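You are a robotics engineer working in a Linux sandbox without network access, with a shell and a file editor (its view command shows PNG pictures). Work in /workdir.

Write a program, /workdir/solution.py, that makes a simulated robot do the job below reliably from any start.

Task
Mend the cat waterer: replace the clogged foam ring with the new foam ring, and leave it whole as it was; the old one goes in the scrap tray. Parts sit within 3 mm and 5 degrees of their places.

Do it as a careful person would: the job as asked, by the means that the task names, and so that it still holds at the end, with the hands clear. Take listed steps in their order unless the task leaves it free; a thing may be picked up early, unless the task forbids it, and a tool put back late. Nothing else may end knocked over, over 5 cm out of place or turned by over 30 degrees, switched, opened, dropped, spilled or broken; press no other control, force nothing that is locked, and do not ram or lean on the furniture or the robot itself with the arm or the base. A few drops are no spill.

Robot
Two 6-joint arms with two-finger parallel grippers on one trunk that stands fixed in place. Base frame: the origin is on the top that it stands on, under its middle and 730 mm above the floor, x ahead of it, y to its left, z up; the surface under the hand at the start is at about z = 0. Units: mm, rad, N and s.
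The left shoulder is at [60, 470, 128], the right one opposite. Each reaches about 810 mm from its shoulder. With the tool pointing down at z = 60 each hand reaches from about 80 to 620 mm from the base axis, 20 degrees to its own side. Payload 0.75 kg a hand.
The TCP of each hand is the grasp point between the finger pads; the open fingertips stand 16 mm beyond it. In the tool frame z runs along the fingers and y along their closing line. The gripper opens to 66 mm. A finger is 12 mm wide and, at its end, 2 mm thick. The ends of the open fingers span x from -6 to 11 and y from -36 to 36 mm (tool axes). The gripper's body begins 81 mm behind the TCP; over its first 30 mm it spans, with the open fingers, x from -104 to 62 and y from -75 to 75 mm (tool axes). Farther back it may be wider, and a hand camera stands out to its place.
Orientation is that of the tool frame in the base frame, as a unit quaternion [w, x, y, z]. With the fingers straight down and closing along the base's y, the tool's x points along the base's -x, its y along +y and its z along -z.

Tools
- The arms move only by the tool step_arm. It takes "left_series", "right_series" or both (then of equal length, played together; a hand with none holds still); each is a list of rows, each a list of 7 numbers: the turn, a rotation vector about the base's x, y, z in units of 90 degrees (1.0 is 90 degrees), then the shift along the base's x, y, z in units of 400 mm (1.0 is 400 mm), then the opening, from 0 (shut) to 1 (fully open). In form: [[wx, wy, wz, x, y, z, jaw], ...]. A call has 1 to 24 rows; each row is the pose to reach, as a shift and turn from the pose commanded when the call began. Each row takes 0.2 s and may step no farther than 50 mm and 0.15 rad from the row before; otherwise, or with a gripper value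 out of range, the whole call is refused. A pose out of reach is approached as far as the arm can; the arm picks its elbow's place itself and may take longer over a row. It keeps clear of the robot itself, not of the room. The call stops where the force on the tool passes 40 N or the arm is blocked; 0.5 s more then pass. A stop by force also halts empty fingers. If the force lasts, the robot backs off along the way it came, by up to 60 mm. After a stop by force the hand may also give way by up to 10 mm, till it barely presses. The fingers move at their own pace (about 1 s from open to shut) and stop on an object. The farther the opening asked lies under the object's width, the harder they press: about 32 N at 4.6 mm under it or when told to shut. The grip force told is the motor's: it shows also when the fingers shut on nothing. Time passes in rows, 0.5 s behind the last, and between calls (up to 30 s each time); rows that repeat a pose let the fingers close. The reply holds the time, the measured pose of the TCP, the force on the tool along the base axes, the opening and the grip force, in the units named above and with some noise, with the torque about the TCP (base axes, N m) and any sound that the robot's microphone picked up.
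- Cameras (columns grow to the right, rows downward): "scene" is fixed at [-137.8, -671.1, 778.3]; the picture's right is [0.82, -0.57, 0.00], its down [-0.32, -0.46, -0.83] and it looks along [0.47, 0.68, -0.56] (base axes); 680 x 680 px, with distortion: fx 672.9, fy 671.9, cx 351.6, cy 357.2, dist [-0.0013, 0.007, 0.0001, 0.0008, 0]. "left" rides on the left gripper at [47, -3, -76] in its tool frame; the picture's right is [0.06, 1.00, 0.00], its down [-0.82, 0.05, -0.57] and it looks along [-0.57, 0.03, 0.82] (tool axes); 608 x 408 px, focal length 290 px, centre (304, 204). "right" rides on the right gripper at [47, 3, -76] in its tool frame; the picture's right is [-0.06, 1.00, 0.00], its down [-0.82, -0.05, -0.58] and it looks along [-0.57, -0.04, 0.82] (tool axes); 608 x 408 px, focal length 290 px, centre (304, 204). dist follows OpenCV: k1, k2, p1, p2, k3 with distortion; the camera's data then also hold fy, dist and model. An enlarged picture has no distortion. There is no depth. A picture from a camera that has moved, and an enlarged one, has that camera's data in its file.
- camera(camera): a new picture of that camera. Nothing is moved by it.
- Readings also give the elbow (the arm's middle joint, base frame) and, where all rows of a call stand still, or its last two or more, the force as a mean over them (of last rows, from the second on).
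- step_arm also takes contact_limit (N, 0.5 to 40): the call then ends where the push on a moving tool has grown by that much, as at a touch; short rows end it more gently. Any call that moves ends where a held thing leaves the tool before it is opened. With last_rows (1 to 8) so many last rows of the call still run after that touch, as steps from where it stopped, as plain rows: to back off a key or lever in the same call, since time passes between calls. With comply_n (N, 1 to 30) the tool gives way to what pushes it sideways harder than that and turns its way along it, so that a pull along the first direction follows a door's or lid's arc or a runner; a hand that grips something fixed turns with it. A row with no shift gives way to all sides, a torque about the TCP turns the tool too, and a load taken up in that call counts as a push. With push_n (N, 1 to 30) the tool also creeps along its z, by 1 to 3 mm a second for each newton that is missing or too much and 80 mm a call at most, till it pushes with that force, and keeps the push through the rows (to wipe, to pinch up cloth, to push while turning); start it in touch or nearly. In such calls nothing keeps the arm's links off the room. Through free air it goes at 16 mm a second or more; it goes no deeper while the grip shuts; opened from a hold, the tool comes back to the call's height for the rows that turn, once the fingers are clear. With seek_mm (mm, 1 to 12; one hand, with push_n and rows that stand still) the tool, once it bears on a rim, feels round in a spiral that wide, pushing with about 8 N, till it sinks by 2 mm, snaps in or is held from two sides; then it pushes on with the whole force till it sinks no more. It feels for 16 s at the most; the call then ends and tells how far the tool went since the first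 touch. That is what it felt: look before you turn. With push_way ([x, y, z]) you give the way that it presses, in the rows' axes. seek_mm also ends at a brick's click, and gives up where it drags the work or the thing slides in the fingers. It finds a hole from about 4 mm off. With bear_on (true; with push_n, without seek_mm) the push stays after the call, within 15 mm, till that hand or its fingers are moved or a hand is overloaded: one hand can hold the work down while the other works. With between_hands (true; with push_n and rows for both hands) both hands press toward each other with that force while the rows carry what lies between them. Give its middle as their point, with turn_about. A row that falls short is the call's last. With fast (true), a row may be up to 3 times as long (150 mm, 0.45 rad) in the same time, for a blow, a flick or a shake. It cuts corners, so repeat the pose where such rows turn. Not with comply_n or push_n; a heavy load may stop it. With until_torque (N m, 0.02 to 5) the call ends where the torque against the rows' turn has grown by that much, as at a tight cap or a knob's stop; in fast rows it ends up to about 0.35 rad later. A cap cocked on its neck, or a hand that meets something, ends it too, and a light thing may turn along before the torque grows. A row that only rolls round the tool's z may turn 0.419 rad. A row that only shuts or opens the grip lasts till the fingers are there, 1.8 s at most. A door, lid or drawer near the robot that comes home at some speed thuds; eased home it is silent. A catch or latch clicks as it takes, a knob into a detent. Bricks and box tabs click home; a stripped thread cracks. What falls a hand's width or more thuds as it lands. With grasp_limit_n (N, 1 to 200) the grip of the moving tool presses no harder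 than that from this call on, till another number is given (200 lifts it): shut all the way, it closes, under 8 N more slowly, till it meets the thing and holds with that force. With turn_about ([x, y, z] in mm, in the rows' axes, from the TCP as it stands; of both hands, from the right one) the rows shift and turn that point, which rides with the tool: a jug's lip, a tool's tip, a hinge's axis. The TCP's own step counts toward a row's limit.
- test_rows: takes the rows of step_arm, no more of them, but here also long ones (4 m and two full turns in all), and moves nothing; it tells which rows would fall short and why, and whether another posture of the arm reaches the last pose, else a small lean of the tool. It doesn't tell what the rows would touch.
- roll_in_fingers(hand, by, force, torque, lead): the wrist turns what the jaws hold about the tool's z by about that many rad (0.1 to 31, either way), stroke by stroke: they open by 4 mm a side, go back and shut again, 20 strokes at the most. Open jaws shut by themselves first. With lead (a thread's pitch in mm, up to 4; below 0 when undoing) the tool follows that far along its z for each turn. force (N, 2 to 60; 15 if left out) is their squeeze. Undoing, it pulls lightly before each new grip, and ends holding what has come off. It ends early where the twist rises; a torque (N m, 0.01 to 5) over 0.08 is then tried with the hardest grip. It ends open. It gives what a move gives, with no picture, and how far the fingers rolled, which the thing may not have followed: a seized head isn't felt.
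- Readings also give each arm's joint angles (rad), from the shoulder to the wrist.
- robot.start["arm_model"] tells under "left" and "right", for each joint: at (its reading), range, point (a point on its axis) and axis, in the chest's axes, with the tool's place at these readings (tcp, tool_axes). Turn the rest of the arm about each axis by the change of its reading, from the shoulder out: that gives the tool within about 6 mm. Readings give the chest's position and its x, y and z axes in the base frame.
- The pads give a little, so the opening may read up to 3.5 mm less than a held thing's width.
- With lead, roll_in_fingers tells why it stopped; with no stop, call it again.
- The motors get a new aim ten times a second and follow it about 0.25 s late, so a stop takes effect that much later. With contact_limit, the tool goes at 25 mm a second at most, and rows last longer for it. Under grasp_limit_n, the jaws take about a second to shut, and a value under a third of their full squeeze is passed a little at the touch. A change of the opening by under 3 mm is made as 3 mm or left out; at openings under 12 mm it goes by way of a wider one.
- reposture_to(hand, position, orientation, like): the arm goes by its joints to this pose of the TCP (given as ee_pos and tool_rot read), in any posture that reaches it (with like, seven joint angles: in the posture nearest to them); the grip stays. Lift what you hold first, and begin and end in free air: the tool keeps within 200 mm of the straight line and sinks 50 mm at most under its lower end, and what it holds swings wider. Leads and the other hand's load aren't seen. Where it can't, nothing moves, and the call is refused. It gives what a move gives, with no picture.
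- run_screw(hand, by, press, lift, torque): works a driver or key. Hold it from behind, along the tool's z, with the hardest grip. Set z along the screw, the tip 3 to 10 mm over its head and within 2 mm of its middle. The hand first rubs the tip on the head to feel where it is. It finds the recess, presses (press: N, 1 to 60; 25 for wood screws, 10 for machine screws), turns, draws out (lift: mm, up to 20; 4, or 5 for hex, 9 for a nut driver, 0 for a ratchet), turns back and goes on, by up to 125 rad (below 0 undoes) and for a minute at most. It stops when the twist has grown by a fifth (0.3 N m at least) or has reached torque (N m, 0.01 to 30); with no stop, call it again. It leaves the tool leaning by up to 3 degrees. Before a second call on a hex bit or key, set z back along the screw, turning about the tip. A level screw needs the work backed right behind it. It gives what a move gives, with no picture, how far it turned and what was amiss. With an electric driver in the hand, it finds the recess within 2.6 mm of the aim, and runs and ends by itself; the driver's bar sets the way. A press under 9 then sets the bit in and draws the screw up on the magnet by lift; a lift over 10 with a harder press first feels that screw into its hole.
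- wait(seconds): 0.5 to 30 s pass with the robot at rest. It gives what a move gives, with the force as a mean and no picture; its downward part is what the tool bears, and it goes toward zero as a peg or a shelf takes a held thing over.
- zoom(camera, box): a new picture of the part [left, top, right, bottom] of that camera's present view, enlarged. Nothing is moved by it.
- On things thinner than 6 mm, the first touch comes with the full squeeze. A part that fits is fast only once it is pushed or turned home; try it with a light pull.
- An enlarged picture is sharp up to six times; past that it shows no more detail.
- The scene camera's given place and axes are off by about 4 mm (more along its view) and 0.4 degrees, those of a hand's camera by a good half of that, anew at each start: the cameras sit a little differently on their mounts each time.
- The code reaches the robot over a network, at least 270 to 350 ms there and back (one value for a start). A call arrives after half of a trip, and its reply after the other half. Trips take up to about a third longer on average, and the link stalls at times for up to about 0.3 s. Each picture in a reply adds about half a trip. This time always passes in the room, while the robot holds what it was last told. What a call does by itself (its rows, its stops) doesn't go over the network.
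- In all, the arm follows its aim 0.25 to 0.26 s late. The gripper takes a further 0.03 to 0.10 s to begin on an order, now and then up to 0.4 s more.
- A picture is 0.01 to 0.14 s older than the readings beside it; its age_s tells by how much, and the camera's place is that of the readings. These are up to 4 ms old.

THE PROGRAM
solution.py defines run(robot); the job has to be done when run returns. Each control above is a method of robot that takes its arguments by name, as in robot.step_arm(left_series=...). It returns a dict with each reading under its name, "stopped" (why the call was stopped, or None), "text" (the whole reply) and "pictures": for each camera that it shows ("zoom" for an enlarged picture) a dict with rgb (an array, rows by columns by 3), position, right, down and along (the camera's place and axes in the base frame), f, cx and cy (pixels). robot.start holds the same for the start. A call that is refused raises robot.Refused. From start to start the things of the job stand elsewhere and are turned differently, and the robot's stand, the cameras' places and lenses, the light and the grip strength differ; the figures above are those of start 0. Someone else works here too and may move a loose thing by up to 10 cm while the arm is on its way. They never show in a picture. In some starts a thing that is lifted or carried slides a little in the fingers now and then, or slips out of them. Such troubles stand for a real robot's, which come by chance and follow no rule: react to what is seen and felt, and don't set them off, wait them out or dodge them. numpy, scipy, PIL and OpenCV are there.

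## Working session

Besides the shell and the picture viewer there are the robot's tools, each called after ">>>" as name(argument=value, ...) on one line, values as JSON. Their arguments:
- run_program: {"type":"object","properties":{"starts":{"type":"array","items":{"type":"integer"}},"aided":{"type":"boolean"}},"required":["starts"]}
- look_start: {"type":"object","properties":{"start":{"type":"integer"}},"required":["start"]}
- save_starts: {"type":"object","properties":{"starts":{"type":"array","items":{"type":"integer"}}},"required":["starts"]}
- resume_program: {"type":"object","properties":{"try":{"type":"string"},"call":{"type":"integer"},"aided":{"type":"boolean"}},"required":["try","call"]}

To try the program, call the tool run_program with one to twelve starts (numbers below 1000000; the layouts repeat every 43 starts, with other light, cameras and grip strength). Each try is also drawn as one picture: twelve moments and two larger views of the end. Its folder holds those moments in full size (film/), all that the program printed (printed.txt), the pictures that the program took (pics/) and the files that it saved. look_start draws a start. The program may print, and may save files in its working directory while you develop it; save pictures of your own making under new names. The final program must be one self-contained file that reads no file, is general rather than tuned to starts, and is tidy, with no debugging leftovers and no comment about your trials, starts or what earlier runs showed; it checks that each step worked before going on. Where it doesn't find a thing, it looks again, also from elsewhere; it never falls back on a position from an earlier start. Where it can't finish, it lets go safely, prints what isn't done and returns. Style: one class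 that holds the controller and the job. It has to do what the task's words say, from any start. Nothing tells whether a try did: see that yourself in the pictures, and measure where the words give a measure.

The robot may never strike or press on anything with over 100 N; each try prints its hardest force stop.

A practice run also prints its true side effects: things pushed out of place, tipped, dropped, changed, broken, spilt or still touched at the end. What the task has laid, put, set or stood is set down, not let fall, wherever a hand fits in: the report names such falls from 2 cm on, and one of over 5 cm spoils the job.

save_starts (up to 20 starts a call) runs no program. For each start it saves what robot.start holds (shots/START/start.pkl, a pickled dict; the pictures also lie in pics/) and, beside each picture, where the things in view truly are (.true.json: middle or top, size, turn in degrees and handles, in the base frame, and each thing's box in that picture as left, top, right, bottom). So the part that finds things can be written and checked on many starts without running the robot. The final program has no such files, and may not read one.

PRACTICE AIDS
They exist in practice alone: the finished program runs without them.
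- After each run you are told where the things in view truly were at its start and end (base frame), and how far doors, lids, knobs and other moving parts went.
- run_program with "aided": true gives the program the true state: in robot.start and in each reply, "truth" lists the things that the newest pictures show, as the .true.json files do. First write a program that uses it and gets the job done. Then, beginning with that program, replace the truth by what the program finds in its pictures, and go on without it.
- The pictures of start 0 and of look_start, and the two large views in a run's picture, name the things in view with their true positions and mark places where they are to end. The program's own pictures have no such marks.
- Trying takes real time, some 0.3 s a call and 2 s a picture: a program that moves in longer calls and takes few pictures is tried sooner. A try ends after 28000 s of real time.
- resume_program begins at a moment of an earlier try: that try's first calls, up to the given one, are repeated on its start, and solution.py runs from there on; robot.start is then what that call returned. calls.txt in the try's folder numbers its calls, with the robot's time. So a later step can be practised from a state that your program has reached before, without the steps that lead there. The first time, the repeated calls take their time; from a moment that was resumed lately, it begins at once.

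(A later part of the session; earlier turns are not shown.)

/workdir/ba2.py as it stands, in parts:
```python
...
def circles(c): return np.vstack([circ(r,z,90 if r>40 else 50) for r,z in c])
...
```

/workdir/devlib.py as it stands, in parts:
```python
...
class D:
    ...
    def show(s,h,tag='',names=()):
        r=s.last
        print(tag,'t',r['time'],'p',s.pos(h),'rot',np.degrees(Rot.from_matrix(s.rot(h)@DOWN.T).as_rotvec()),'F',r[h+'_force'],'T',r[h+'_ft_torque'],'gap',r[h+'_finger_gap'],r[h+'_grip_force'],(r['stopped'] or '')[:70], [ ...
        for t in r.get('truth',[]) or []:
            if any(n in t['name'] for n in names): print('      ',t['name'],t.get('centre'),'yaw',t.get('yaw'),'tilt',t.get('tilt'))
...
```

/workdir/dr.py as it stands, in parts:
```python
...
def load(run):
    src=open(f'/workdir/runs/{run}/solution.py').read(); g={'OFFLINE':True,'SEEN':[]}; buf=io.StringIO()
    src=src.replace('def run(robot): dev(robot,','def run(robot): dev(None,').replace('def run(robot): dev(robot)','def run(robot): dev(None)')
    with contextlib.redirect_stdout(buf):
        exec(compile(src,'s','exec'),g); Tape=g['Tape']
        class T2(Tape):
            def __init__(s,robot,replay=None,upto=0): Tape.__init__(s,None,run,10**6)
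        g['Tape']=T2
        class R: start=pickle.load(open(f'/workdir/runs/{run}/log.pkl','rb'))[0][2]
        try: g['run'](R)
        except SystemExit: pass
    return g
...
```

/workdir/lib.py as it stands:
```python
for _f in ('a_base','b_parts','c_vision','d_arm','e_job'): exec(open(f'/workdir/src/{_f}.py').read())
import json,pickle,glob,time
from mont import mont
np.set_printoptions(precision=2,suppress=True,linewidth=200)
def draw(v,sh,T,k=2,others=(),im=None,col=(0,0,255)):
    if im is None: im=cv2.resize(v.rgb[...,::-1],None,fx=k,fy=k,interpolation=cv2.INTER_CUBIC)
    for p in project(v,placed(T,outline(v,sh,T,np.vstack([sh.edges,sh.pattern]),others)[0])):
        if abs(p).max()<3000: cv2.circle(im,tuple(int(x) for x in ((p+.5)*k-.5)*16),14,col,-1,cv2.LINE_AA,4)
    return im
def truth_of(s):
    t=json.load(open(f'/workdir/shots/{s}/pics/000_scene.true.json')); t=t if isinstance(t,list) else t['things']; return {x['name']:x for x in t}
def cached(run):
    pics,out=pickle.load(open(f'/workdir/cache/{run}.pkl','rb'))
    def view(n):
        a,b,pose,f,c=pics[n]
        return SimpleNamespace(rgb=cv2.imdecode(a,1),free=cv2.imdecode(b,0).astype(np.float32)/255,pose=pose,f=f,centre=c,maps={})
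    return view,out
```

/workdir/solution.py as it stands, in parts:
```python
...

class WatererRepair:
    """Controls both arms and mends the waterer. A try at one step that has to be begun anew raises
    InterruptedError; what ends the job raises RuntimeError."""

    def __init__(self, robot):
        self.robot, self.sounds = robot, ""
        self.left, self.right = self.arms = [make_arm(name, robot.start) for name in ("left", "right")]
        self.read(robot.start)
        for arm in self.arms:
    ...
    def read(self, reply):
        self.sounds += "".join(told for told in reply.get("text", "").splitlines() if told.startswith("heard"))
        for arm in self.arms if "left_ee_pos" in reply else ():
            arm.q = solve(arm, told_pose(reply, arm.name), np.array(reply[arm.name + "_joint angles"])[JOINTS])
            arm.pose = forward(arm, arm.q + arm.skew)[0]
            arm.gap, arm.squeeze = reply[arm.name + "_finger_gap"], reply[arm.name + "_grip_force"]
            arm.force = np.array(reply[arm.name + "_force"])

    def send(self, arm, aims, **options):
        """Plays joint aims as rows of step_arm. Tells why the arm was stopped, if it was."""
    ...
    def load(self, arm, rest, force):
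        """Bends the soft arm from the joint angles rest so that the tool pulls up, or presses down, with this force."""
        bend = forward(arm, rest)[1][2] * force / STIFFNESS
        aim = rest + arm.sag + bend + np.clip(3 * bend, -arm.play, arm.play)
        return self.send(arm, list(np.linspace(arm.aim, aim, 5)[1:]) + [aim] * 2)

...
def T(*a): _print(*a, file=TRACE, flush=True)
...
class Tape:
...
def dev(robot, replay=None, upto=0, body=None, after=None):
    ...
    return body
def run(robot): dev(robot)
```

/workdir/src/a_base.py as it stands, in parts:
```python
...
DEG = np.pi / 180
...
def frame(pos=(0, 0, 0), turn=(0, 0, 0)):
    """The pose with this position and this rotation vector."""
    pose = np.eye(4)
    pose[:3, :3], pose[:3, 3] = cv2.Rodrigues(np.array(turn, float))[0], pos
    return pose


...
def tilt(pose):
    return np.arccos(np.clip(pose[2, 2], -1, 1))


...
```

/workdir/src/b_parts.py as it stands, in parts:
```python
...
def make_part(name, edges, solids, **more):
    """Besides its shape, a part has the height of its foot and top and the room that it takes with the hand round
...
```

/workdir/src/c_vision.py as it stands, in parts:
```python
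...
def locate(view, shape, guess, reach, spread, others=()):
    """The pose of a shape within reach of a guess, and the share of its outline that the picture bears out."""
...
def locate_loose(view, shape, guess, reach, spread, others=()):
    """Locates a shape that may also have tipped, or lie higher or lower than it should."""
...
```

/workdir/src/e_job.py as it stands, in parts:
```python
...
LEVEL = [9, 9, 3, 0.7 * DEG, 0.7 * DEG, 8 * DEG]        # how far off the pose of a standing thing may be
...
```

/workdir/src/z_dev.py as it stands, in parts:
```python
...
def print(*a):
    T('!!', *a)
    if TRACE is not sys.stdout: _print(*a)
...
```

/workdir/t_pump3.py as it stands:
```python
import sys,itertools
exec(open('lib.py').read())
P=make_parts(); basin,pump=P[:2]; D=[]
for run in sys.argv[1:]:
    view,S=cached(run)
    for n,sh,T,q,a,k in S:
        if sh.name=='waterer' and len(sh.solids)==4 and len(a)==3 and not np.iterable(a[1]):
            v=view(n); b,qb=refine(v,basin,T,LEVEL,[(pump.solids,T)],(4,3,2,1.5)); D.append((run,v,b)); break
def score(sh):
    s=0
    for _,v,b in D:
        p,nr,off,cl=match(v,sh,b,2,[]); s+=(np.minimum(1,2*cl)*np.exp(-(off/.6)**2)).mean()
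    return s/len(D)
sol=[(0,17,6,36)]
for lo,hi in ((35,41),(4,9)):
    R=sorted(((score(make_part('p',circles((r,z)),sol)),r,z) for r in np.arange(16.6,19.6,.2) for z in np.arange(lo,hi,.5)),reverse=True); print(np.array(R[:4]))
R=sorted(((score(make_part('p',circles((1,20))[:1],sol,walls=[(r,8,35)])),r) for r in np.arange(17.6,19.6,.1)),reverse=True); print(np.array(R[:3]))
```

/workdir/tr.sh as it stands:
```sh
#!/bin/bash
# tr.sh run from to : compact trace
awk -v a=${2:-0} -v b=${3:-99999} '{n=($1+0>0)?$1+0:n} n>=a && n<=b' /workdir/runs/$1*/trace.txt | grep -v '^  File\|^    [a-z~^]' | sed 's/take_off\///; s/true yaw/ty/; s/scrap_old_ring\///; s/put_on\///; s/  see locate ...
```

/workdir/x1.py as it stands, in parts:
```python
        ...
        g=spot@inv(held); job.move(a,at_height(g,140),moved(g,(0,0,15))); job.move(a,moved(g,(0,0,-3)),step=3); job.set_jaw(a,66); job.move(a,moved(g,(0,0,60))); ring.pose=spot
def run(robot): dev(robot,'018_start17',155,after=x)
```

```bash
cd /workdir && sed -i '/^sol=/,$d' t_pump3.py && cat >> t_pump3.py <<'E'
sol=[(0,15.8,6,35)]
for lo,hi in ((35.5,41),(3,9)):
    R=sorted(((np.nan_to_num(score(make_part('p',circles((r,z)),[(0,r-.1,z if z<20 else 6,35)]))),r,z) for r in np.arange(16.2,19.6,.2) for z in np.arange(lo,hi,.5)),reverse=True); print(np.array(R[:4]))
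for sh in (make_part('p',circles((16.9,37.5),(18.2,6)),[(0,18.6,6,35.5),(0,16.9,35,37.5)],walls=[(18.7,8,35)]),
   make_part('p',circles((16.9,37.5),(18.4,7)),[(0,18.6,7,35.5),(0,16.9,35,37.5),(0,5,37,49)],walls=[(18.7,8,35)])):
  for run,v,b in D:
    m=frame((0,0,30)); p,qp=locate_loose(v,sh,frame(b[:3,3]),6,LEVEL,[(basin.solids,b)]); off=(inv(b@m)@p@m)
    p2,qp2=locate(v,sh,b,6,[9,9,0.3,.1*DEG,.1*DEG,.1],[(basin.solids,b)]); off2=(inv(b@m)@p2@m)
    print(run,'q %.2f'%(qp),off[:3,3],'%.1f'%(tilt(off)/DEG),'| %.2f'%qp2,off2[:3,3])
E
OMP_NUM_THREADS=1 timeout 300 python3 -W ignore t_pump3.py 031_start{28,29,30,32,33,34,36,37}
```

```text
[[ 0.56 16.8  37.5 ]
 [ 0.53 17.   37.5 ]
 [ 0.44 16.6  37.5 ]
 [ 0.44 17.2  37.  ]]
[[ 0.59 18.8   6.5 ]
 [ 0.58 19.    7.  ]
 [ 0.57 18.4   6.  ]
 [ 0.57 18.8   7.  ]]
031_start28 q 0.58 [ 0.14  0.06 -0.57] 0.2 | 0.57 [-0.28 -0.01 -0.06]
031_start29 q 0.59 [-0.1   0.09 -0.05] 0.2 | 0.59 [-0.15  0.06 -0.01]
031_start30 q 0.59 [-0.27  0.1   0.12] 0.1 | 0.59 [-0.17  0.1   0.01]
031_start32 q 0.56 [-0.42  0.09  0.51] 0.2 | 0.54 [-0.06  0.13  0.04]
031_start33 q 0.55 [-0.11  0.1   0.18] 0.1 | 0.54 [0.02 0.12 0.02]
031_start34 q 0.56 [-0.24  0.11  0.39] 0.1 | 0.55 [0.02 0.14 0.04]
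031_start36 q 0.53 [-0.31  0.1   0.16] 0.1 | 0.54 [-0.18  0.12  0.01]
031_start37 q 0.50 [ 0.03  0.1  -0.18] 0.1 | 0.48 [-0.12  0.08 -0.01]
031_start28 q 0.55 [-0.46 -0.02 -0.02] 0.1 | 0.55 [-0.47 -0.02 -0.  ]
031_start29 q 0.56 [-0.76 -0.01  0.59] 0.1 | 0.55 [-0.24  0.07  0.03]
031_start30 q 0.59 [-0.81  0.03  0.61] 0.0 | 0.58 [-0.31  0.11  0.05]
031_start32 q 0.54 [-0.63  0.08  0.72] 0.2 | 0.52 [-0.04  0.1   0.04]
031_start33 q 0.54 [-0.48  0.08  0.56] 0.2 | 0.52 [-0.01  0.13  0.03]
031_start34 q 0.57 [-0.6   0.08  0.77] 0.1 | 0.54 [0.01 0.14 0.05]
031_start36 q 0.59 [-0.53  0.05  0.53] 1.3 | 0.52 [-0.27  0.08  0.04]
031_start37 q 0.57 [-0.19  0.01  0.18] 1.5 | 0.47 [-0.23  0.07  0.03]
```

```bash
cd /workdir && n=$(grep -m1 'passed its limit' runs/031_start31/trace.txt | cut -d' ' -f1); echo $n; grep -n '!!' runs/031_start31/trace.txt; ./tr.sh 031_start31 $((n-22)) $((n+16)) | sed 's/stops so far.*//'
```

```text
322
164:!! The clogged foam ring slipped from the fingers.
396:!! The waterer is mended.
399:!! calls 355 time 664.0
300 see steel top [454.3 314.5 -53.1] [-0.1 -0.1 -0.2] q 0.81 
301 L take/grasp/travel [456.1 317. 90. ] F [0.3, -0.5, 0.1] gap 65.9 0.0 
302 see steel top [454.7 314.9 -52.9] [-0.1 -0.1 -0.2] q 0.78 
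303 L take/grasp/settle [457.1 315.5 78. ] F [0.7, -0.4, 1.4] gap 65.9 0.1 
304 L take/grasp/lower [457.3 313.5 42.8] F [-0.2, -0.5, 0.9] gap 65.9 0.1 
305 L take/grasp/settle [456.7 316.9 40.4] F [1.1, -1.0, 0.2] gap 65.9 0.1 
306 L take/grasp/settle [453.3 317.5 40.4] F [-2.2, 0.4, -1.1] gap 65.9 0.1 
307 L take/grasp/settle [458.3 314.3 41. ] F [-2.2, 0.8, 0.4] gap 65.9 0.1 
308 L take/grasp/set_jaw [459.5 313.4 42.4] F [-1.23, 0.68, -0.01] gap 53.5 33.0 
309 L take/grasp/rise [462.6 313.5 173.6] F [0.7, -0.1, -4.4] gap 53.5 32.8 
310 L put_in/insert/travel [365. 149.8 172.8] F [-2.0, 2.4, -2.9] gap 53.5 33.4 
311 see steel top [361.8 151. 77.6] [1.4 -0.6 0.6] q 0.82 
312 L put_in/insert/settle [360.9 147.2 168.7] F [2.4, -4.0, -0.5] gap 53.5 32.3 
313 L put_in/insert/settle [362.7 149.3 168.9] F [3.1, -4.0, -1.0] gap 53.5 32.9 
314 L put_in/insert/settle [362.2 148.8 165.4] F [-1.2, 1.2, -1.7] gap 53.5 32.9 
315 L put_in/insert/settle [361.7 148.8 167.5] F [1.6, -0.4, -2.3] gap 53.5 33.3 
316 L put_in/insert/lower [358.9 152.6 114.5] F [-2.0, 2.0, -1.8] gap 53.5 33.3 row 17: touch
317 L put_in/insert/lower [359.4 151.6 108. ] F [0.2, 1.2, -3.0] gap 53.5 33.0 row 4: touch
318 L put_in/insert/lower [360.6 149.9 108.2] F [-3.3, 2.4, -1.1] gap 53.5 32.7 
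319 L put_in/insert/lower [362.8 148.1 104.8] F [-2.8, 2.8, -1.8] gap 53.5 32.8 
320 L put_in/insert/settle [361.3 149.2 104. ] F [-2.0, 2.6, -2.1] gap 53.5 33.1 row 1: touch
321 L put_in/insert/settle [367.4 144.4 111.4] F [-7.7, 6.7, -4.0] gap 53.5 33.3 
322 L put_in/insert/settle [358. 145.9 105.5] F [-2.5, 2.1, -1.7] gap 53.2 32.2 row 2: the force on the tool passed its limit at 
323 L put_in/insert/settle [356.8 149.7 100.7] F [-0.8, -1.7, 4.6] gap 52.9 31.2 
324 L put_in/release/set_jaw [356.5 149.8 100.7] F [-0.69, 0.85, -0.27] gap 65.9 0.1 
325 L put_in/release/rise [354.4 154. 156.5] F [0.1, -0.2, -1.0] gap 65.9 0.1 
326 L put_in/sits/find/travel [314.4 155.5 188. ] F [2.2, -3.0, 0.6] gap 65.9 0.0 
327 see waterer [353.9 149. 9. ] [0.1 0. 6.7] q 0.66 
327 ref waterer [354.2 147.6 9. ] [0.1 0. 6.7] q 0.52 
327 see steel top [353.9 149. 9. ] [0.1 0. 6.7] q 0.80 
328 L take/find/travel [254.1 2.3 109.6] F [0.1, -0.5, 1.5] gap 65.9 0.0 
329 see flower spout [299.6 5.4 -99.4] [0.3 -0.2 -0.4] q 0.77 
330 L take/grasp/travel [304.3 11.2 76.6] F [1.1, -1.2, 1.8] gap 65.9 0.0 
331 see flower spout [300.9 5.2 -99.3] [0.3 -0.2 -0.3] q 0.75 
332 L take/grasp/settle [300. 4.3 77.4] F [3.1, -6.0, -0.1] gap 65.9 0.0 
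333 L take/grasp/settle [301. 7.3 65.4] F [0.1, -0.8, 1.1] gap 65.9 0.1 
334 L take/grasp/lower [300. 7.7 33.8] F [0.6, -0.4, 1.7] gap 65.9 0.1 
335 L take/grasp/settle [303.5 3.8 36. ] F [-3.1, 4.5, 0.1] gap 65.9 0.0 
336 L take/grasp/settle [299.8 10.5 30.1] F [1.4, -1.4, 1.3] gap 65.9 0.1 
337 L take/grasp/settle [301.5 6.1 33. ] F [-1.6, 1.9, -0.8] gap 65.9 0.0 
338 L take/grasp/set_jaw [302.9 3.7 35.8] F [-1.04, 2.33, 0.35] gap 51.3 32.9 
```

```bash
cd /workdir && ./tr.sh 031_start28 138 232 | grep -v ' R \| ref '
```

```text
138 see waterer [352. 146.4 7.8] [0. 0.2 -0. ] q 0.41 
139 L take/make_way_for/travel [271. 298.3 314.4] F [0.2, 0.1, -2.2] gap 66.0 0.1 
141 see new foam ring [225.4 -39.7 4.9] [-0.2 0.2 0. ] q 0.77 
143 L take/find/travel [177.8 -37.6 124. ] F [2.2, -4.0, 1.0] gap 66.0 0.1 
144 see new foam ring [220.5 -38.2 3.4] [-0.4 0.3 0.1] q 0.71 
145 L take/grasp/travel [225.3 -33.6 69.8] F [0.2, -1.2, 1.0] gap 66.0 0.0 
146 see new foam ring [220.4 -37.7 2.3] [-0.3 0.5 -1.5] q 0.69 
147 L take/grasp/settle [221.2 -32. 64.6] F [-0.7, 1.4, 1.8] gap 66.0 0.1 
148 L take/grasp/settle [221.7 -32.2 65.2] F [-0.2, 1.0, -2.1] gap 66.0 0.0 
149 L take/grasp/settle [222.3 -33.3 70.4] F [1.3, -3.7, -0.5] gap 66.0 0.2 
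150 L take/grasp/settle [222.6 -33. 70.3] F [-1.4, 3.4, 0.3] gap 66.0 0.1 
151 L take/grasp/lower [220.7 -26.3 55.7] F [0.6, 1.2, 0.6] gap 66.0 0.0 row 3: touch
152 L take/grasp/lower [220.4 -25.1 54. ] F [0.0, 1.4, 2.3] gap 66.0 0.0 row 1: touch
153 L take/grasp/lower [219.8 -23.7 49.9] F [-0.5, 4.0, 4.2] gap 65.6 0.0 row 3: touch
154 L take/grasp/lower [219.7 -24.4 48.7] F [-0.7, 3.6, 5.7] gap 65.6 0.0 row 2: touch
!! The fingers met something on their way round the new foam ring.
155 L withdraw/set_jaw [219.7 -24.4 48.8] F [-0.97, 3.35, 5.78] gap 65.6 0.0 
156 L withdraw/rise [218. -17.1 180.1] F [-2.8, 7.5, -2.3] gap 66.0 0.0 
159 L find/travel [311.7 151.5 80.5] F [0.2, -0.9, 1.4] gap 66.0 0.0 
160 see waterer [352.3 146.6 7.4] [-0. 0.1 0.1] q 0.41 
161 L take/find/travel [173.6 -32.1 129.9] F [0.5, -4.6, 0.7] gap 66.0 0.1 
162 see new foam ring [220.5 -38.5 3.1] [-0.4 0.4 -1. ] q 0.71 
163 L take/grasp/travel [221. -26.2 56. ] F [-1.0, -1.7, 2.4] gap 66.0 0.1 
164 see new foam ring [220.2 -38.5 0.5] [-0.4 0.4 -1.1] q 0.65 
165 L take/grasp/settle [220.7 -28. 55.7] F [-0.3, 0.4, -1.1] gap 66.0 0.0 
166 L take/grasp/settle [220.4 -31.5 61.5] F [-0.3, -1.7, -1.3] gap 66.0 0.1 
167 L take/grasp/settle [221.2 -32. 58.2] F [-2.4, 5.6, -0.8] gap 66.0 0.1 
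168 L take/grasp/settle [222.1 -31.7 60.1] F [0.0, 0.3, -1.3] gap 66.0 0.0 
169 L take/grasp/lower [220.7 -29.1 53.5] F [0.1, -1.3, 1.9] gap 66.0 0.1 row 1: touch
170 L take/grasp/lower [221. -30.5 48.6] F [-1.3, 0.4, 5.4] gap 66.0 0.0 row 2: touch
171 L take/grasp/lower [221.6 -46.7 41.4] F [-0.8, -3.6, 5.9] gap 66.0 0.8 
172 L take/grasp/lower [222.9 -41.1 24.7] F [-1.1, 0.0, 3.9] gap 65.6 0.2 
173 L take/grasp/settle [223.5 -35.7 26.2] F [-0.8, 0.7, -2.3] gap 66.0 0.1 
174 L take/grasp/settle [223.3 -36.3 26.9] F [0.3, -1.5, -1.1] gap 66.0 0.1 
175 L take/grasp/settle [222.2 -36.7 26.7] F [-1.4, 1.2, -1.2] gap 66.0 0.0 
176 L take/grasp/settle [224.2 -36.1 26.8] F [-0.9, 1.7, -0.9] gap 66.0 0.1 
177 L take/grasp/set_jaw [224.1 -35.7 26.8] F [0.29, -0.11, -1.24] gap 54.0 0.1 
178 L take/grasp/set_jaw [224.1 -35.7 26.8] F [0.44, -1.19, -0.71] gap 66.0 0.0 
179 L take/grasp/set_jaw [224.1 -35.7 26.8] F [0.6, -1.29, -0.68] gap 52.8 0.1 
180 L take/grasp/set_jaw [224.1 -35.7 26.8] F [0.34, -1.33, -0.53] gap 66.0 0.0 
181 L take/grasp/set_jaw [224.1 -35.7 26.8] F [0.38, -1.21, -0.71] gap 52.0 0.0 
182 L take/grasp/rise [222.7 -36.3 122. ] F [-1.3, 1.7, -3.3] gap 52.0 0.0 
183 see new foam ring [218. -40.2 97.7] [-0.5 1.3 -1.1] q 0.06 
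183 see new foam ring [219.4 -37.2 93.4] [0.4 -0.4 -0.8] q 0.07 
!! The new foam ring slipped from the fingers.
184 L withdraw/set_jaw [222.1 -36.6 122.6] F [0.01, 0.53, -2.45] gap 66.0 0.1 
185 L withdraw/rise [220.8 -32.8 171.7] F [-2.3, 7.7, -3.5] gap 66.0 0.1 
188 L find/travel [309.4 151.2 80.6] F [1.2, -0.4, 2.0] gap 66.0 0.0 
189 see waterer [352.2 146.9 7.5] [0. 0. 0.1] q 0.46 
190 L take/find/travel [175. -35.6 123.3] F [0.9, -6.4, 1.7] gap 66.0 0.0 
191 see new foam ring [233. -44. 4.8] [-0. -0. -1.1] q 0.10 
191 see new foam ring [210.5 -53.3 15.7] [1.1 1. -1.1] q 0.17 
191 see new foam ring [238.5 -35.8 1.8] [-0.2 0. -1.1] q 0.12 
191 see new foam ring [244.9 -37.7 -7.3] [-2.4 -0.8 -1.3] q 0.17 
192 L take/find/travel [150.2 -37.4 189.5] F [-2.3, 7.2, -3.7] gap 66.0 0.1 
193 see new foam ring [232.8 -44.2 2.9] [-0.1 -0. -1.1] q 0.15 
193 see new foam ring [231.8 -44.6 5.7] [-0.4 -3.7 -1.1] q 0.18 
193 see new foam ring [232.7 -44.2 3. ] [-0.1 -0. -1.1] q 0.15 
193 see new foam ring [220. -52. 0.2] [1.3 -0.5 -1.2] q 0.23 
193 see_fallen new foam ring [227.8 -67.9 33.3] [-57. 6. 22.3] q 0.64 
194 L take/make_way_for/travel [273.5 293.1 325.9] F [0.8, -0.1, -1.8] gap 66.0 0.2 
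196 see new foam ring [228. -65.9 46.3] [-57. 6. 34.1] q 0.53 
196 see new foam ring [225. -65.2 45.2] [-57. 5.4 17.9] q 0.63 
!! The new foam ring has fallen over.
198 see new foam ring [230.1 -67. 36.8] [-57. 5.6 41.8] q 0.52 
198 see new foam ring [230.1 -67. 36.8] [-57. 5.6 22.7] q 0.52 
200 see new foam ring [230.7 -66.8 37.3] [-57. 5.3 54.2] q 0.53 
200 see new foam ring [230.7 -66.8 37.3] [-57. 5.3 42.1] q 0.53 
209 see new foam ring [274.6 -7.5 45.4] [-31.6 -2.1 67.3] q 0.50 
209 see new foam ring [274.9 -9.2 45.8] [-31.2 -2. 65.5] q 0.51 
216 see new foam ring [298.5 -16.1 -11.8] [-0.1 0.2 63.8] q 0.24 
216 see new foam ring [292. -11.9 6.5] [0.1 -0.7 63.7] q 0.60 
218 L take/find/travel [239.9 -4.5 111.3] F [1.3, -3.4, 1.1] gap 66.0 0.1 
219 see new foam ring [288.3 -13.7 2.9] [-0.1 -0.6 62.4] q 0.62 
220 L take/grasp/travel [287.9 -2. 52.3] F [1.6, -3.0, 8.8] gap 66.0 0.0 
221 see new foam ring [286.6 -12.3 -0.2] [0.2 -0.2 63.1] q 0.57 
221 see new foam ring [286.5 -12.1 -0.3] [0.4 -0. 62.4] q 0.58 
222 L take/grasp/settle [287. -9.3 77.2] F [1.6, -3.1, -0.3] gap 66.0 0.1 
223 L take/grasp/lower [288.8 -9.2 28.5] F [1.1, -2.0, 0.7] gap 66.0 0.1 
224 L take/grasp/settle [285.3 -6.7 37.8] F [-0.5, 1.4, -1.7] gap 66.0 0.1 
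225 L take/grasp/settle [288.5 -13.1 35.1] F [-1.6, 3.9, 0.3] gap 66.0 0.1 
226 L take/grasp/settle [287.9 -10.2 33.3] F [1.5, -2.3, 0.7] gap 66.0 0.0 
227 L take/grasp/set_jaw [288.1 -9.8 33.1] F [0.55, -2.08, 0.87] gap 54.0 0.0 
228 L take/grasp/set_jaw [288.3 -9.6 33.1] F [0.76, -1.69, 0.67] gap 66.0 0.1 
229 L take/grasp/set_jaw [287.7 -8.4 33.1] F [-0.39, 0.21, 0.3] gap 53.2 0.5 
230 L take/grasp/rise [291.8 -14.6 151.6] F [-0.2, 0.2, -1.3] gap 53.2 0.4 
231 L put_in/insert/travel [350.1 152.6 92.9] F [0.1, -0.7, 1.4] gap 53.2 0.2 
232 see new foam ring [343. 150.8 62.2] [-3.6 5.2 -2.4] q 0.50 
232 see new foam ring [342.9 150.8 62.4] [-3.4 4.9 -1.6] q 0.49 
```

```bash
cd /workdir && cat /tmp/bash_jobs.1000/1ed603a5cfcc/rc 2>/dev/null; ls cache; cat > dj.py <<'E'
"""dump the joint-level history of a run (with its own solution.py) to cache/J_RUN.pkl"""
import sys,io,contextlib,pickle,traceback,numpy as np
for run in sys.argv[1:]:
    src=open(f'/workdir/runs/{run}/solution.py').read(); g={'OFFLINE':True}; H=[]
    src=src.replace('def run(robot): dev(robot,','def run(robot): dev(None,').replace('def run(robot): dev(robot)','def run(robot): dev(None)')
    with contextlib.redirect_stdout(io.StringIO()):
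        exec(compile(src,'s','exec'),g); Tape=g['Tape']
        class T2(Tape):
            def __init__(s,robot,replay=None,upto=0): Tape.__init__(s,None,run,10**6)
        g['Tape']=T2; W=g['WatererRepair']; send=W.send
        def logged(self,arm,aims,**kw):
            e=dict(arm=arm.name,q0=arm.q.copy(),aim0=arm.aim.copy(),aims=np.array(aims),sag=arm.sag.copy(),play=arm.play.copy(),kw=kw,holds=arm.holds and arm.holds.name,
              where='/'.join(f.name for f in traceback.extract_stack() if f.name in vars(W) and f.name not in ('mend','send','attempt')))
            try: e['stopped']=send(self,arm,aims,**kw); return e['stopped']
            finally:
                r=self.robot.last
                e.update(n=self.robot.n,q1=arm.q.copy(),aim1=arm.aim.copy(),F=r[arm.name+'_force'],M=r[arm.name+'_ft_torque'],text=r['text'],pose=arm.pose.copy(),J=g['forward'](arm,arm.q)[1],t=r['time']); H.append(e)
        W.send=logged
        class R: start=pickle.load(open(f'/workdir/runs/{run}/log.pkl','rb'))[0][2]
        try: g['run'](R)
        except SystemExit: pass
    pickle.dump(H,open(f'cache/J_{run}.pkl','wb'))
E
cat > pj.py <<'E'
import sys,pickle,numpy as np
np.set_printoptions(precision=0,suppress=True,linewidth=220,formatter={'float':lambda x:'%4.0f'%x})
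H=pickle.load(open(f'cache/J_{sys.argv[1]}.pkl','rb'))
K=np.array([180,180,300,75,75,30])*1e3
for e in H:
    if int(sys.argv[2])<=e['n']<=int(sys.argv[3]) and e['arm']=='left':
        s=slice(0,4); tau=-e['J'].T@np.r_[e['F'],np.array(e['M'])*1e3]/K
        print(e['n'],e['where'].replace('/move','').split('/')[-1][:7].ljust(7),'da',((e['aim1']-e['aim0'])*1e3)[s],'dq',((e['q1']-e['q0'])*1e3)[s],'lag',((e['aim1']-e['q1'])*1e3)[s],'F/K',(tau*1e3)[s],'sag',(e['sag']*1e3)[s],'play',(e['play']*1e3)[s],'S' if e.get('stopped') else '')
E
export OMP_NUM_THREADS=1 OPENBLAS_NUM_THREADS=1; (timeout 250 python3 dj.py 031_start28 & timeout 250 python3 dj.py 031_start31; wait); python3 pj.py 031_start28 136 182; python3 pj.py 031_start31 301 338
```

```text
031_start28.pkl
031_start29.pkl
031_start30.pkl
031_start31.pkl
031_start32.pkl
031_start33.pkl
031_start34.pkl
031_start36.pkl
031_start37.pkl
031_start38.pkl
137 travel  da [ 647  815 -178   13] dq [ 697  781 -151  -16] lag [   1   50  -50    4] F/K [  -0    7    4   -1] sag [  49   33  -21  -22] play [   3   20    5    3] 
139 travel  da [-279 -536 -168   23] dq [-283 -498 -180   35] lag [   4   12  -39   -4] F/K [   0   -3   -2    1] sag [  -2   30  -55    1] play [   3   20    5    3] 
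143 travel  da [ 658  882 -577  -14] dq [ 679  866 -535  -38] lag [ -15   32  -80   20] F/K [   4    2    4    3] sag [   7   32  -34   -7] play [   3   20    5    3] 
145 travel  da [-104  112   16   43] dq [-108   78   42   50] lag [ -11   67 -111   14] F/K [  -1    3    2   -1] sag [ -18   51  -80   23] play [   3   20    5    3] 
147 settle  da [  14    3    5  -15] dq [  11    9   -4  -12] lag [  -8   60 -105   11] F/K [  -1    5    1   -0] sag [  -8   48  -80   11] play [   3   20    5    3] 
148 settle  da [  -7  -47   -6    8] dq [  -2    0   -2    3] lag [ -12   13 -110   16] F/K [   0   -6   -3    1] sag [ -10   40  -80   14] play [   2   20   11    2] 
149 settle  da [   1   -7   -0   -1] dq [  -1  -11    2    1] lag [ -10   17 -112   14] F/K [   0   -1    2    0] sag [ -10   35  -80   14] play [   2   22   11    2] 
150 settle  da [   0   46    0    0] dq [  -1   -1    1    2] lag [  -9   63 -113   12] F/K [  -1    0   -2   -0] sag [ -10   38  -80   14] play [   2   21   11    2] 
151 lower   da [  -0    3   40    1] dq [   0    8   36   -2] lag [  -9   58 -109   15] F/K [   3    2    0    3] sag [ -10   41  -80   14] play [   2   22   11    2] S
152 lower   da [   0    0    0    0] dq [  -0    0    6    0] lag [  -9   58 -115   14] F/K [   1    7    1    1] sag [ -10   41  -80   14] play [   2   22   11    2] S
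153 lower   da [   0    0    0    0] dq [   0   -2   18   -0] lag [  -9   60 -133   14] F/K [   2   12    1    1] sag [ -10   41  -80   14] play [   2   22   11    2] S
154 lower   da [   0    0    0    0] dq [   1   -2    8   -2] lag [ -11   62 -140   16] F/K [   2   17    3    1] sag [ -10   41  -80   14] play [   2   22   11    2] S
155 set_jaw da [   0    0    0    0] dq [   0   -0   -0    0] lag [ -11   62 -140   16] F/K [  -1   17    4   -1] sag [ -10   41  -80   14] play [   2   22   11    2] 
156 rise    da [   0  -11 -401   -1] dq [  -2  -58 -338    1] lag [  -9  109 -203   14] F/K [  -1   -4   -6   -1] sag [ -10   41  -80   14] play [   2   22   11    2] 
159 travel  da [-348 -395 1036  -13] dq [-359 -348  907    6] lag [   2   61  -72   -5] F/K [  -1    3    2   -2] sag [ -10   80  -80   14] play [   2   22   11    2] 
161 travel  da [ 448  287 -697  -16] dq [ 463  292 -645  -39] lag [ -13   55 -124   18] F/K [  -2    1    4   -2] sag [   4   39  -80   -3] play [   2   22   11    2] 
163 travel  da [-106  151   27   37] dq [-108  121   34   43] lag [ -12   85 -134   13] F/K [  -4    7    3   -4] sag [ -15   77  -80   20] play [   2   22   11    2] 
165 settle  da [  11  -53   -4  -13] dq [   7   -7   10  -15] lag [  -9   39 -150   16] F/K [  -0   -3   -1   -1] sag [ -10   63  -80   11] play [   2   22   11    2] 
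166 settle  da [  -5   -2  -18   12] dq [  -1   -4  -12   10] lag [ -13   41 -156   17] F/K [  -2   -3   -0   -2] sag [ -11   62  -80   18] play [   2   23   28    2] 
167 settle  da [   1   48    0   -7] dq [  -0   10   -8   -2] lag [ -12   79 -148   12] F/K [  -2   -4   -6   -1] sag [ -11   64  -80   15] play [   2   23   28    2] 
168 settle  da [   0  -49   -0    1] dq [   0   -3   -0   -6] lag [ -12   34 -148   19] F/K [   0   -4   -1   -0] sag [ -11   59  -80   14] play [   2   20   28    2] 
169 lower   da [   0   27   57   -2] dq [   0   -2   26    2] lag [ -12   62 -117   14] F/K [  -1    7    3   -1] sag [ -11   55  -80   14] play [   2   22   28    2] S
170 lower   da [   0    5    6    0] dq [  -1   -1   18    3] lag [ -11   67 -129   11] F/K [  -3   17    5   -4] sag [ -11   55  -80   14] play [   2   22   28    2] S
171 lower   da [   0   43    8    1] dq [   6   11    6    8] lag [ -17   99 -127    5] F/K [  -6   20    9   -6] sag [ -11   55  -80   14] play [   2   22   28    2] 
172 lower   da [  -1   22   -0   -2] dq [  -4   25   12   -3] lag [ -14   97 -138    7] F/K [  -3   12    4   -1] sag [ -11   71  -80   14] play [   2   28   28    2] 
173 settle  da [  -1  -59    0   -5] dq [  -1   -0   -5   -8] lag [ -14   38 -133   10] F/K [  -2   -7   -3   -1] sag [ -12   69  -80    9] play [   2   28   28    2] 
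174 settle  da [   1   -2   -0    8] dq [   0   -2    1    1] lag [ -13   37 -134   17] F/K [  -0   -2    1   -0] sag [ -12   67  -80   13] play [   2   29   28    2] 
175 settle  da [   0   15    0    2] dq [  -0    1   -0    7] lag [ -13   51 -134   12] F/K [  -3   -4   -2   -2] sag [ -12   67  -80   14] play [   2   29   28    3] 
176 settle  da [   0    1   -0   -9] dq [  -1    1   -2   -9] lag [ -12   51 -132   13] F/K [  -1   -3   -2   -1] sag [ -12   67  -80   10] play [   2   29   28    2] 
177 set_jaw da [   0    0    0    0] dq [   0   -0    0   -1] lag [ -12   51 -132   13] F/K [   1   -5   -1    1] sag [ -12   67  -80   15] play [   2   29   28    2] 
178 set_jaw da [   0    0    0    0] dq [   0    0    0    0] lag [ -12   51 -132   13] F/K [   2   -1    0    2] sag [ -12   67  -80   15] play [   2   29   28    2] 
179 set_jaw da [   0    0    0    0] dq [   0    0    0    0] lag [ -12   51 -132   13] F/K [   1   -5   -0    1] sag [ -12   67  -80   15] play [   2   29   28    2] 
180 set_jaw da [   0    0    0    0] dq [   0    0    0    0] lag [ -12   51 -132   13] F/K [  -0   -0    1   -1] sag [ -12   67  -80   15] play [   2   29   28    2] 
181 set_jaw da [   0    0    0    0] dq [   0    0    0    0] lag [ -12   51 -132   13] F/K [  -1   -1    1   -2] sag [ -12   67  -80   15] play [   2   29   28    2] 
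182 rise    da [   3  -71 -221    9] dq [  -0  -60 -214    7] lag [  -9   40 -140   15] F/K [  -2   -9   -4   -2] sag [ -12   67  -80   15] play [   2   29   28    2] 
301 travel  da [ -43  177  -93  -34] dq [ -49  171  -95  -23] lag [  -8   18   27  -13] F/K [  -1   -0    0   -2] sag [ -11   -9   22   -5] play [   2   23    4    3] 
303 settle  da [   9   16   12    0] dq [   2   16   17    1] lag [  -2   17   22  -11] F/K [  -0    3    2   -0] sag [  -5   -4   23   -9] play [   2   23    4    3] 
304 lower   da [   1   51   49    0] dq [   6   51   50   -4] lag [  -6   17   21   -7] F/K [  -1    1    0   -2] sag [  -4   -6   18   -9] play [   3   23    4    3] 
305 settle  da [ -10  -11   -2    4] dq [  -8    1    8    2] lag [  -8    5   11   -5] F/K [  -1    1    2   -1] sag [  -9   -6   17   -9] play [   3   23    4    3] 
306 settle  da [   7    0   -7   -2] dq [   1   -0    1    2] lag [  -3    5    4   -9] F/K [  -1   -3   -3   -0] sag [  -7   -6   17   -9] play [   2   23    4    4] 
307 settle  da [   2    0   -9    0] dq [   3   -0   -2    0] lag [  -3    5   -3   -9] F/K [  -0   -1   -3    0] sag [  -5   -6   11   -9] play [   2   23    7    4] 
308 set_jaw da [   0    0    0    0] dq [   2   -0   -5   -2] lag [  -4    5    2   -8] F/K [   0   -1   -1    0] sag [  -5   -6    6   -9] play [   2   23    9    4] 
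309 rise    da [  -5 -163 -260    0] dq [  -3 -121 -278    1] lag [  -6  -37   20   -8] F/K [   0  -10   -4    1] sag [  -5   -6    6   -9] play [   2   23    9    4] 
310 travel  da [ 456   82  -63  -12] dq [ 451   44  -61  -28] lag [  -1    1   19    7] F/K [   0   -6   -5   -0] sag [  -4  -15   29   -9] play [   2   23    9    4] 
312 settle  da [  -7  -53   46   26] dq [  -1  -10   28   24] lag [ -11  -47   43   15] F/K [  -2   -3    3   -3] sag [  -4  -21   28   11] play [   2   23    9    4] 
313 settle  da [  -4   -3    7   -2] dq [  -6   -5    7   -0] lag [  -9  -45   43   13] F/K [  -1   -4    3   -2] sag [  -7  -23   32   11] play [   4   23   11    4] 
314 settle  da [   8   49   -5   -0] dq [   2    7    1    0] lag [  -2   -3   36   13] F/K [  -0   -3   -3   -0] sag [  -6  -21   32   11] play [   3   23   11    4] 
315 settle  da [  -2  -49    0    0] dq [   1   -5    0   -1] lag [  -5  -47   36   14] F/K [   2   -6   -1    3] sag [  -6  -25   32   11] play [   3   22   11    4] 
316 lower   da [  -4   69  112   -1] dq [  -3   24  145    4] lag [  -6   -2    3    9] F/K [  -0   -4   -4   -0] sag [  -6  -25   32   11] play [   3   22   11    4] S
317 lower   da [   2    5   30    0] dq [   2   -1   24   -3] lag [  -7    4    9   13] F/K [   2   -6   -3    3] sag [  -6  -25   32   11] play [   3   22   11    4] S
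318 lower   da [   0   13   -9   -0] dq [   1    1   -2   -0] lag [  -8   16    2   13] F/K [  -2   -4   -5   -2] sag [  -6  -25   32   11] play [   3   22   11    4] 
319 lower   da [  -2   20  -19    0] dq [  -2   19  -18    3] lag [  -7   17    1   10] F/K [  -0   -5   -5   -0] sag [  -6  -11   19   11] play [   3   28   17    4] 
320 settle  da [   7    2   35   -4] dq [   2   -1    5   -3] lag [  -2   20   31    8] F/K [   1   -4   -4    1] sag [  -5  -11   17   11] play [   3   28   17    4] S
321 settle  da [  -6    0  -33    1] dq [  -4   -0  -25    2] lag [  -4   20   22    7] F/K [  -3  -11  -14   -2] sag [  -5  -11   17   11] play [   3   28   17    4] 
322 settle  da [  11  -25    6   10] dq [   6   -5   28   17] lag [   0    0    0    0] F/K [  -1   -5   -5    0] sag [  -2   -8   39   11] play [   3   28   17    4] S
323 settle  da [  -8   29   15  -11] dq [  -4   10    1   -1] lag [  -4   19   15  -10] F/K [  -4   14    6   -8] sag [  -2   -8   39   11] play [   3   28   17    4] 
324 set_jaw da [   0    0    0    0] dq [   0   -1    1    0] lag [  -4   19   13  -10] F/K [  -1   -2   -1   -0] sag [  -1   -9   31   -1] play [   3   28   17    9] 
325 rise    da [   2 -100 -125    5] dq [  -3  -53 -112   -0] lag [   0  -28    0   -5] F/K [  -0   -2   -1   -1] sag [  -1   -9   31   -1] play [   3   28   17    9] 
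326 travel  da [  89 -109   69  -15] dq [  78 -107   46  -17] lag [  11  -29   24   -3] F/K [  -1   -0    3   -0] sag [  -1    0   17   -1] play [   3   28   17    9] 
328 travel  da [ 271  442 -375   25] dq [ 279  408 -368   15] lag [   1    8   13   10] F/K [  -0    4    2   -0] sag [   8   -1   10    6] play [   3   28   14    9] 
330 travel  da [ -88   65   -6  -27] dq [ -77   85  -39  -50] lag [ -11  -11   41   35] F/K [   1    5    3    1] sag [  -2  -20   -1    1] play [   3   28   14    9] 
332 settle  da [  -8  -64   37   60] dq [  -6  -17   26   54] lag [ -11  -57   50   38] F/K [  -0    1    5    0] sag [  -8  -39   28   44] play [   3   28   14    9] 
333 settle  da [   1   60    9  -24] dq [   2   18    8  -18] lag [ -12  -16   51   32] F/K [  -1    3    1   -1] sag [  -8  -32   36   34] play [   3   25   14    5] 
334 lower   da [  -1   29   61   10] dq [   1   24   65    1] lag [ -14  -11   46   42] F/K [   1    5    2    1] sag [  -8  -38   37   36] play [   3   22   14    4] 
335 settle  da [  -3    4  -32    2] dq [  -5    4  -15    7] lag [ -12  -11   30   37] F/K [  -2   -3   -5   -1] sag [ -11  -34   33   38] play [   3   22   14    4] 
336 settle  da [   7  -11   32  -10] dq [   2   -1   22   -3] lag [  -6  -22   40   30] F/K [   2    5    3    1] sag [  -9  -33   40   34] play [   3   22   11    3] 
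337 settle  da [  -1   -1  -25    2] dq [   2    1  -12   -4] lag [ -10  -23   26   36] F/K [  -2   -4   -3   -1] sag [  -9  -33   32   34] play [   3   22    7    3] 
338 set_jaw da [   0    0    0    0] dq [  -1   -0   -9    1] lag [  -9  -23   35   35] F/K [  -1   -3   -3   -1] sag [  -9  -33   33   34] play [   3   22    7    3] 
```

```bash
cd /workdir && python3 - <<'E'
import pickle,re,collections
C=collections.Counter()
for r in ('031_start28','031_start31'):
    for e in pickle.load(open(f'cache/J_{r}.pkl','rb')):
        for l in e['text'].split('\n'):
            if not l.startswith(('left_','right_','time','chest')): C[re.sub(r'[-\d.]+','#',l)]+=1
for k,v in C.most_common(): print(v,k[:330])
E
python3 pj.py 031_start28 0 136 | awk '/travel|S$|rise/' | cut -c1-12,40-200
```

```text
489 left joints allow a turn about the tool's z of: [#, #]
77 right joints allow a turn about the tool's z of: [#, #]
30 stopped in row # (left hand): the force on the tool changed by as much as was asked; the commanded pose now lies on the row's line, as far along as the tool got
29 stops so far: #, the hardest at # N
5 stopped in row # (right hand): the force on the tool changed by as much as was asked; the commanded pose now lies on the row's line, as far along as the tool got
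4 heard: pop
4 heard: snap
4 stopped in row # (left hand): the held thing left the tool; the commanded pose is now the measured one
1 stopped in row # (left hand): the force on the tool passed its limit at # N (the readings are from after the stop); the commanded pose is now the measured one
3 travel  da 780  250  -97   -5] lag [   2    9  -11    5] F/K [  -0   -4   -4   -0] sag [   0    0    0    0] play [   4   19   10    6] 
6 travel  da-523 -322   88  -14] lag [  -7  -18   -9   10] F/K [  -0   -4   -1    0] sag [  -2  -10   -2    0] play [   4   19   10    6] 
8 travel  da1139   48  -95   -5] lag [  -7   -3    5   16] F/K [  -1   -2   -4   -2] sag [  -3    1    1    4] play [   4   19   10    6] 
10 travel  d[-695  364  104   12] lag [  -6    8  -17   12] F/K [  -2   -2   -5   -3] sag [ -11  -22   15   10] play [   4   19   10    6] 
12 travel  d[-193 -443   86   -6] lag [ -10  -21   -7    4] F/K [   0   -5   -3    1] sag [  -2  -11   -7    7] play [   4   19   10    6] 
19 travel  d[ 230  435 -189    5] lag [ -10   17  -34   13] F/K [  -2   -6   -6   -2] sag [  -6   -2    3   10] play [   4   19   10    6] 
25 travel  d[ -95   89  -19  -17] lag [ -10   12    7   16] F/K [  -1    2    1   -2] sag [ -14   -2  -25    8] play [   4   19   10    6] 
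36 rise    d[  -5   41  -49   16] lag [ -11   22  -34   18] F/K [  -0   -3   -5   -0] sag [ -10   -2  -24   16] play [   2   19   11    3] 
40 travel  d[-889  -88  514   44] lag [   5   22  -14   18] F/K [   2    3    2    2] sag [  -9    3  -23   15] play [   2   19   11    3] 
43 lower   d[   1   18   21   -0] lag [   7   20  -30   16] F/K [  -0    1   -1   -1] sag [   6    6  -27   17] play [   2   19   11    2] S
45 rise    d[  -2 -102  -90   -2] lag [   7   -9  -29   13] F/K [   1   -5   -3    2] sag [   6    6  -27   17] play [   2   19   11    2] 
47 travel  d[ 961   50 -426  -25] lag [  -3   32  -35    7] F/K [  -0   -3   -5    0] sag [   6   10  -18   16] play [   2   19   11    2] 
49 travel  d[ -93  119  -13   -6] lag [  -4   30  -23    6] F/K [   1    3    2    1] sag [  -5   13  -25    9] play [   2   19   11    2] 
54 rise    d[  -1  -42 -155   -1] lag [  -6   -7  -56    9] F/K [   0  -11   -5   -0] sag [  -4   15  -38    8] play [   2   19   10    2] 
55 travel  d[-473   25  296    8] lag [   1   31  -32    5] F/K [   0    0    1    0] sag [  -4   12  -46    8] play [   2   19   10    2] 
58 lower   d[   0   18   15    3] lag [   4   26  -44    1] F/K [  -0    0    0    3] sag [   3   15  -46    5] play [   2   19   10    2] S
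60 rise    d[   1  -77  -97    9] lag [   4   -5  -43   -5] F/K [   1   -7   -3    1] sag [   3   15  -46    5] play [   2   19   10    2] 
62 travel  d[ 554  -98 -148  -14] lag [  -4   31  -20    2] F/K [   1    5    3    1] sag [   3   14  -33    5] play [   2   19   10    2] 
64 travel  d[ -85  111  -14   -5] lag [  -9   30  -19    9] F/K [   3    5    3    3] sag [  -6   12  -30    4] play [   2   19   10    2] 
69 rise    d[  -3  -55 -198    1] lag [  -9  -12  -37    9] F/K [  -1   -7   -2   -1] sag [  -8   12  -33    9] play [   2   19   10    2] 
70 travel  d[ -10 -434  907    6] lag [ -14   42   -7    9] F/K [  -0    2    2   -1] sag [  -7    7  -27    9] play [   2   19   10    2] 
73 lower   d[  -5   26    6   -0] lag [ -12   20  -22   13] F/K [   3   12    5    3] sag [ -15   27  -25    7] play [   2   19   10    2] S
75 rise    d[  -3 -113 -106   -2] lag [ -10   -1  -27   10] F/K [  -1   -2   -2   -2] sag [ -15   27  -25    7] play [   2   19   10    2] 
77 travel  d[  79  375 -721   21] lag [  -0   24  -26   -1] F/K [   1    2    0    2] sag [ -15   18  -17    7] play [   2   19   10    2] 
79 travel  d[ -67  100  -34  -13] lag [  -2   24  -23   -1] F/K [  -2    5    3   -1] sag [  -2    5  -36   -3] play [   2   19   10    2] 
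84 rise    d[  -1  -66 -200    8] lag [  -4  -17  -43    3] F/K [  -1   -9   -4   -1] sag [  -2    1  -31    3] play [   2   19   10    2] 
85 travel  d[ 638 -419  897  -30] lag [ -21   24  -12   21] F/K [  -1    2    2   -1] sag [  -2    2  -33    0] play [   2   19   10    2] 
88 lower   d[   4   34   30    4] lag [ -19   14  -17   13] F/K [  -0    1    1   -1] sag [ -19    3  -16   19] play [   2   19   10    2] S
90 rise    d[   0 -136  -98   -2] lag [ -20   -2  -24   23] F/K [  -1   -4   -3   -1] sag [ -19    3  -16   19] play [   2   19   10    2] 
92 travel  d[-557  366 -787   32] lag [  -5   39  -62   -0] F/K [   0   -1   -3    1] sag [ -19   17  -14   19] play [   2   19   10    2] 
98 travel  d[ -72   99  -30  -13] lag [   1   51  -59   -6] F/K [   0    3    2   -0] sag [  -3   20  -52   -2] play [   2   19   10    2] 
107 rise     [   6  -18 -186   -7] lag [  -0   12  -77   -2] F/K [  -2   -5   -3   -2] sag [   2   27  -67   -4] play [   2   20    5    2] 
111 travel   [ 617  -64  261  -50] lag [ -21   41  -36   21] F/K [   0    3    2    0] sag [  -2   32  -72   -0] play [   2   20    5    2] 
114 lower    [  -0   61   88   -8] lag [ -18   32  -50   21] F/K [   4    8    2    4] sag [ -21   19  -45   19] play [   2   20    5    2] S
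116 rise     [   0  -73 -103    0] lag [ -20    2  -52   23] F/K [   2   -8   -4    1] sag [ -21   19  -45   19] play [   2   20    5    2] 
118 travel  q [-1191 -737  205   74] lag [  31   38  -19  -26] F/K [   0   -1   -4    1] sag [ -21   22  -47   21] play [   2   20    5    2] 
120 travel   [ 718  724 -198  -76] lag [  -5   52  -44   -2] F/K [   3    2    2    3] sag [  32   18  -14  -28] play [   2   20    5    2] 
122 travel   [-121  153  -76   38] lag [  -8   50  -51    1] F/K [   1    4    3    2] sag [  -7   33  -49    0] play [   2   20    5    2] 
127 rise     [  -2 -108 -175    1] lag [  -4    9  -68    2] F/K [   1   -5   -3    1] sag [  -1   29  -63   -5] play [   3   20    5    3] 
128 travel   [-648 -504  831   22] lag [  28   58  -22  -27] F/K [  -1    3    3   -0] sag [  -2   29  -64   -1] play [   3   20    5    3] 
131 lower    [  -1   26   19   -0] lag [  29   36  -39  -30] F/K [   1    0    0    1] sag [  27   36  -30  -29] play [   3   20    5    3] S
133 rise     [ -10 -135 -100    2] lag [  38   20  -38  -30] F/K [   1   -4   -3    1] sag [  27   36  -30  -29] play [   3   20    5    3] 
135 travel   [  54 -279 -428  -11] lag [  52   13  -25  -25] F/K [   1   -2   -1    2] sag [  27   40  -33  -29] play [   3   20    5    3] 
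```

```bash
cd /workdir && export OMP_NUM_THREADS=1 OPENBLAS_NUM_THREADS=1; (timeout 500 python3 dj.py 031_start29 031_start30 031_start32 & timeout 500 python3 dj.py 031_start33 031_start34 031_start40; wait); python3 - <<'E'
import pickle,glob,numpy as np
np.set_printoptions(precision=1,suppress=True,linewidth=200)
L=pickle.load(open('runs/031_start30/log.pkl','rb')); print([k for k in L[3][2]])
for f in sorted(glob.glob('cache/J_*')):
    H=[e for e in pickle.load(open(f,'rb')) if e['arm']=='left']
    A={'look':[], 'jaw-settle':[], 'jaw-lower':[]}
    for a,b in zip(H,H[1:]):
        s=np.sign(a['aims'][-1]-(a['aims'][-2] if len(a['aims'])>1 else a['aim0']))
        if a.get('stopped'): continue
        if np.abs(b['q0']-a['q1']).max()>0 and 'travel' in a['where']: A['look'].append((b['q0']-a['q1'])*s*1e3)
        if b['where'].endswith('grasp/set_jaw') and 'set_jaw' not in a['where']: A['jaw-settle' if 'settle' in a['where'] else 'jaw-lower'].append((b['q1']-b['q0'])*s*1e3)
    print(f[-11:-4],*[f'{k} {len(v)} {np.mean(v,0)[:4]}' for k,v in A.items() if v], 'end sag',H[-1]['sag'][:4]*1e3, 'max', np.abs([e['sag'] for e in H]).max(0)[:4]*1e3)
E
```

```text
['stopped', 'text', 'time', 'left_ee_pos', 'left_tool_rot', 'left_force', 'left_ft_torque', 'left_finger_gap', 'left_grip_force', 'left_joint angles', 'left_elbow', 'right_ee_pos', 'right_tool_rot', 'right_force', 'right_ft_torque', 'right_finger_gap', 'right_grip_force', 'right_joint angles', 'right_elbow', "left joints allow a turn about the tool's z of", 'chest position', 'chest axes', 'pictures']
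start28 look 60 [ 0.7  0.6  2.5 -0.3] jaw-settle 8 [0.6 0.3 1.4 0.8] jaw-lower 5 [1.  0.9 3.  2. ] end sag [  9.6  50.6 -76.2 -27.5] max [49.3 80.  80.  80. ]
start29 look 50 [0.6 0.  2.1 0.1] jaw-settle 7 [2.6 2.6 1.5 1.9] jaw-lower 5 [0.5 1.3 1.8 1. ] end sag [  3.6  17.4 -20.   13.6] max [54.3 41.2 56.9 50.7]
start30 look 50 [0.4 1.  1.4 0.4] jaw-settle 7 [0.9 2.4 3.8 1.3] jaw-lower 5 [0.3 2.  2.2 1.1] end sag [-1.4 -2.7 -1.5 -7.6] max [28.9 40.5 64.  67.2]
start31 look 56 [0.6 1.1 1.9 0.2] jaw-settle 10 [1.3 1.  1.9 0.5] jaw-lower 3 [0.5 0.9 0.6 2.9] end sag [ -1.7 -15.3  10.   -1.5] max [23.2 49.7 71.6 43.9]
start32 look 52 [ 0.5  1.3  1.8 -0.1] jaw-settle 6 [ 0.4  1.4  1.2 -0.5] jaw-lower 6 [0.6 0.1 4.3 1.1] end sag [-4.9  1.7 -4.7  3.7] max [42.5 29.  41.  63.9]
start33 look 51 [0.6 0.6 2.9 0.2] jaw-settle 7 [ 0.1  1.3  0.7 -0.1] jaw-lower 5 [0.1 0.9 1.9 1. ] end sag [ -6.5  -7.1  14.4 -10.7] max [48.5 80.  80.  80. ]
start34 look 54 [0.7 1.  2.4 0.2] jaw-settle 9 [0.4 1.  1.3 1.8] jaw-lower 3 [ 1.6  1.7  2.1 -1.4] end sag [-20.2 -27.6  31.2  18.8] max [36.2 42.  55.6 29.6]
start40 look 56 [0.6 0.5 2.3 0.1] jaw-settle 6 [0.9 2.  3.5 0.7] jaw-lower 7 [1.2 0.9 2.9 3.3] end sag [-1.8 -6.7  2.4 -1. ] max [40.1 26.5 54.1 42.2]
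```

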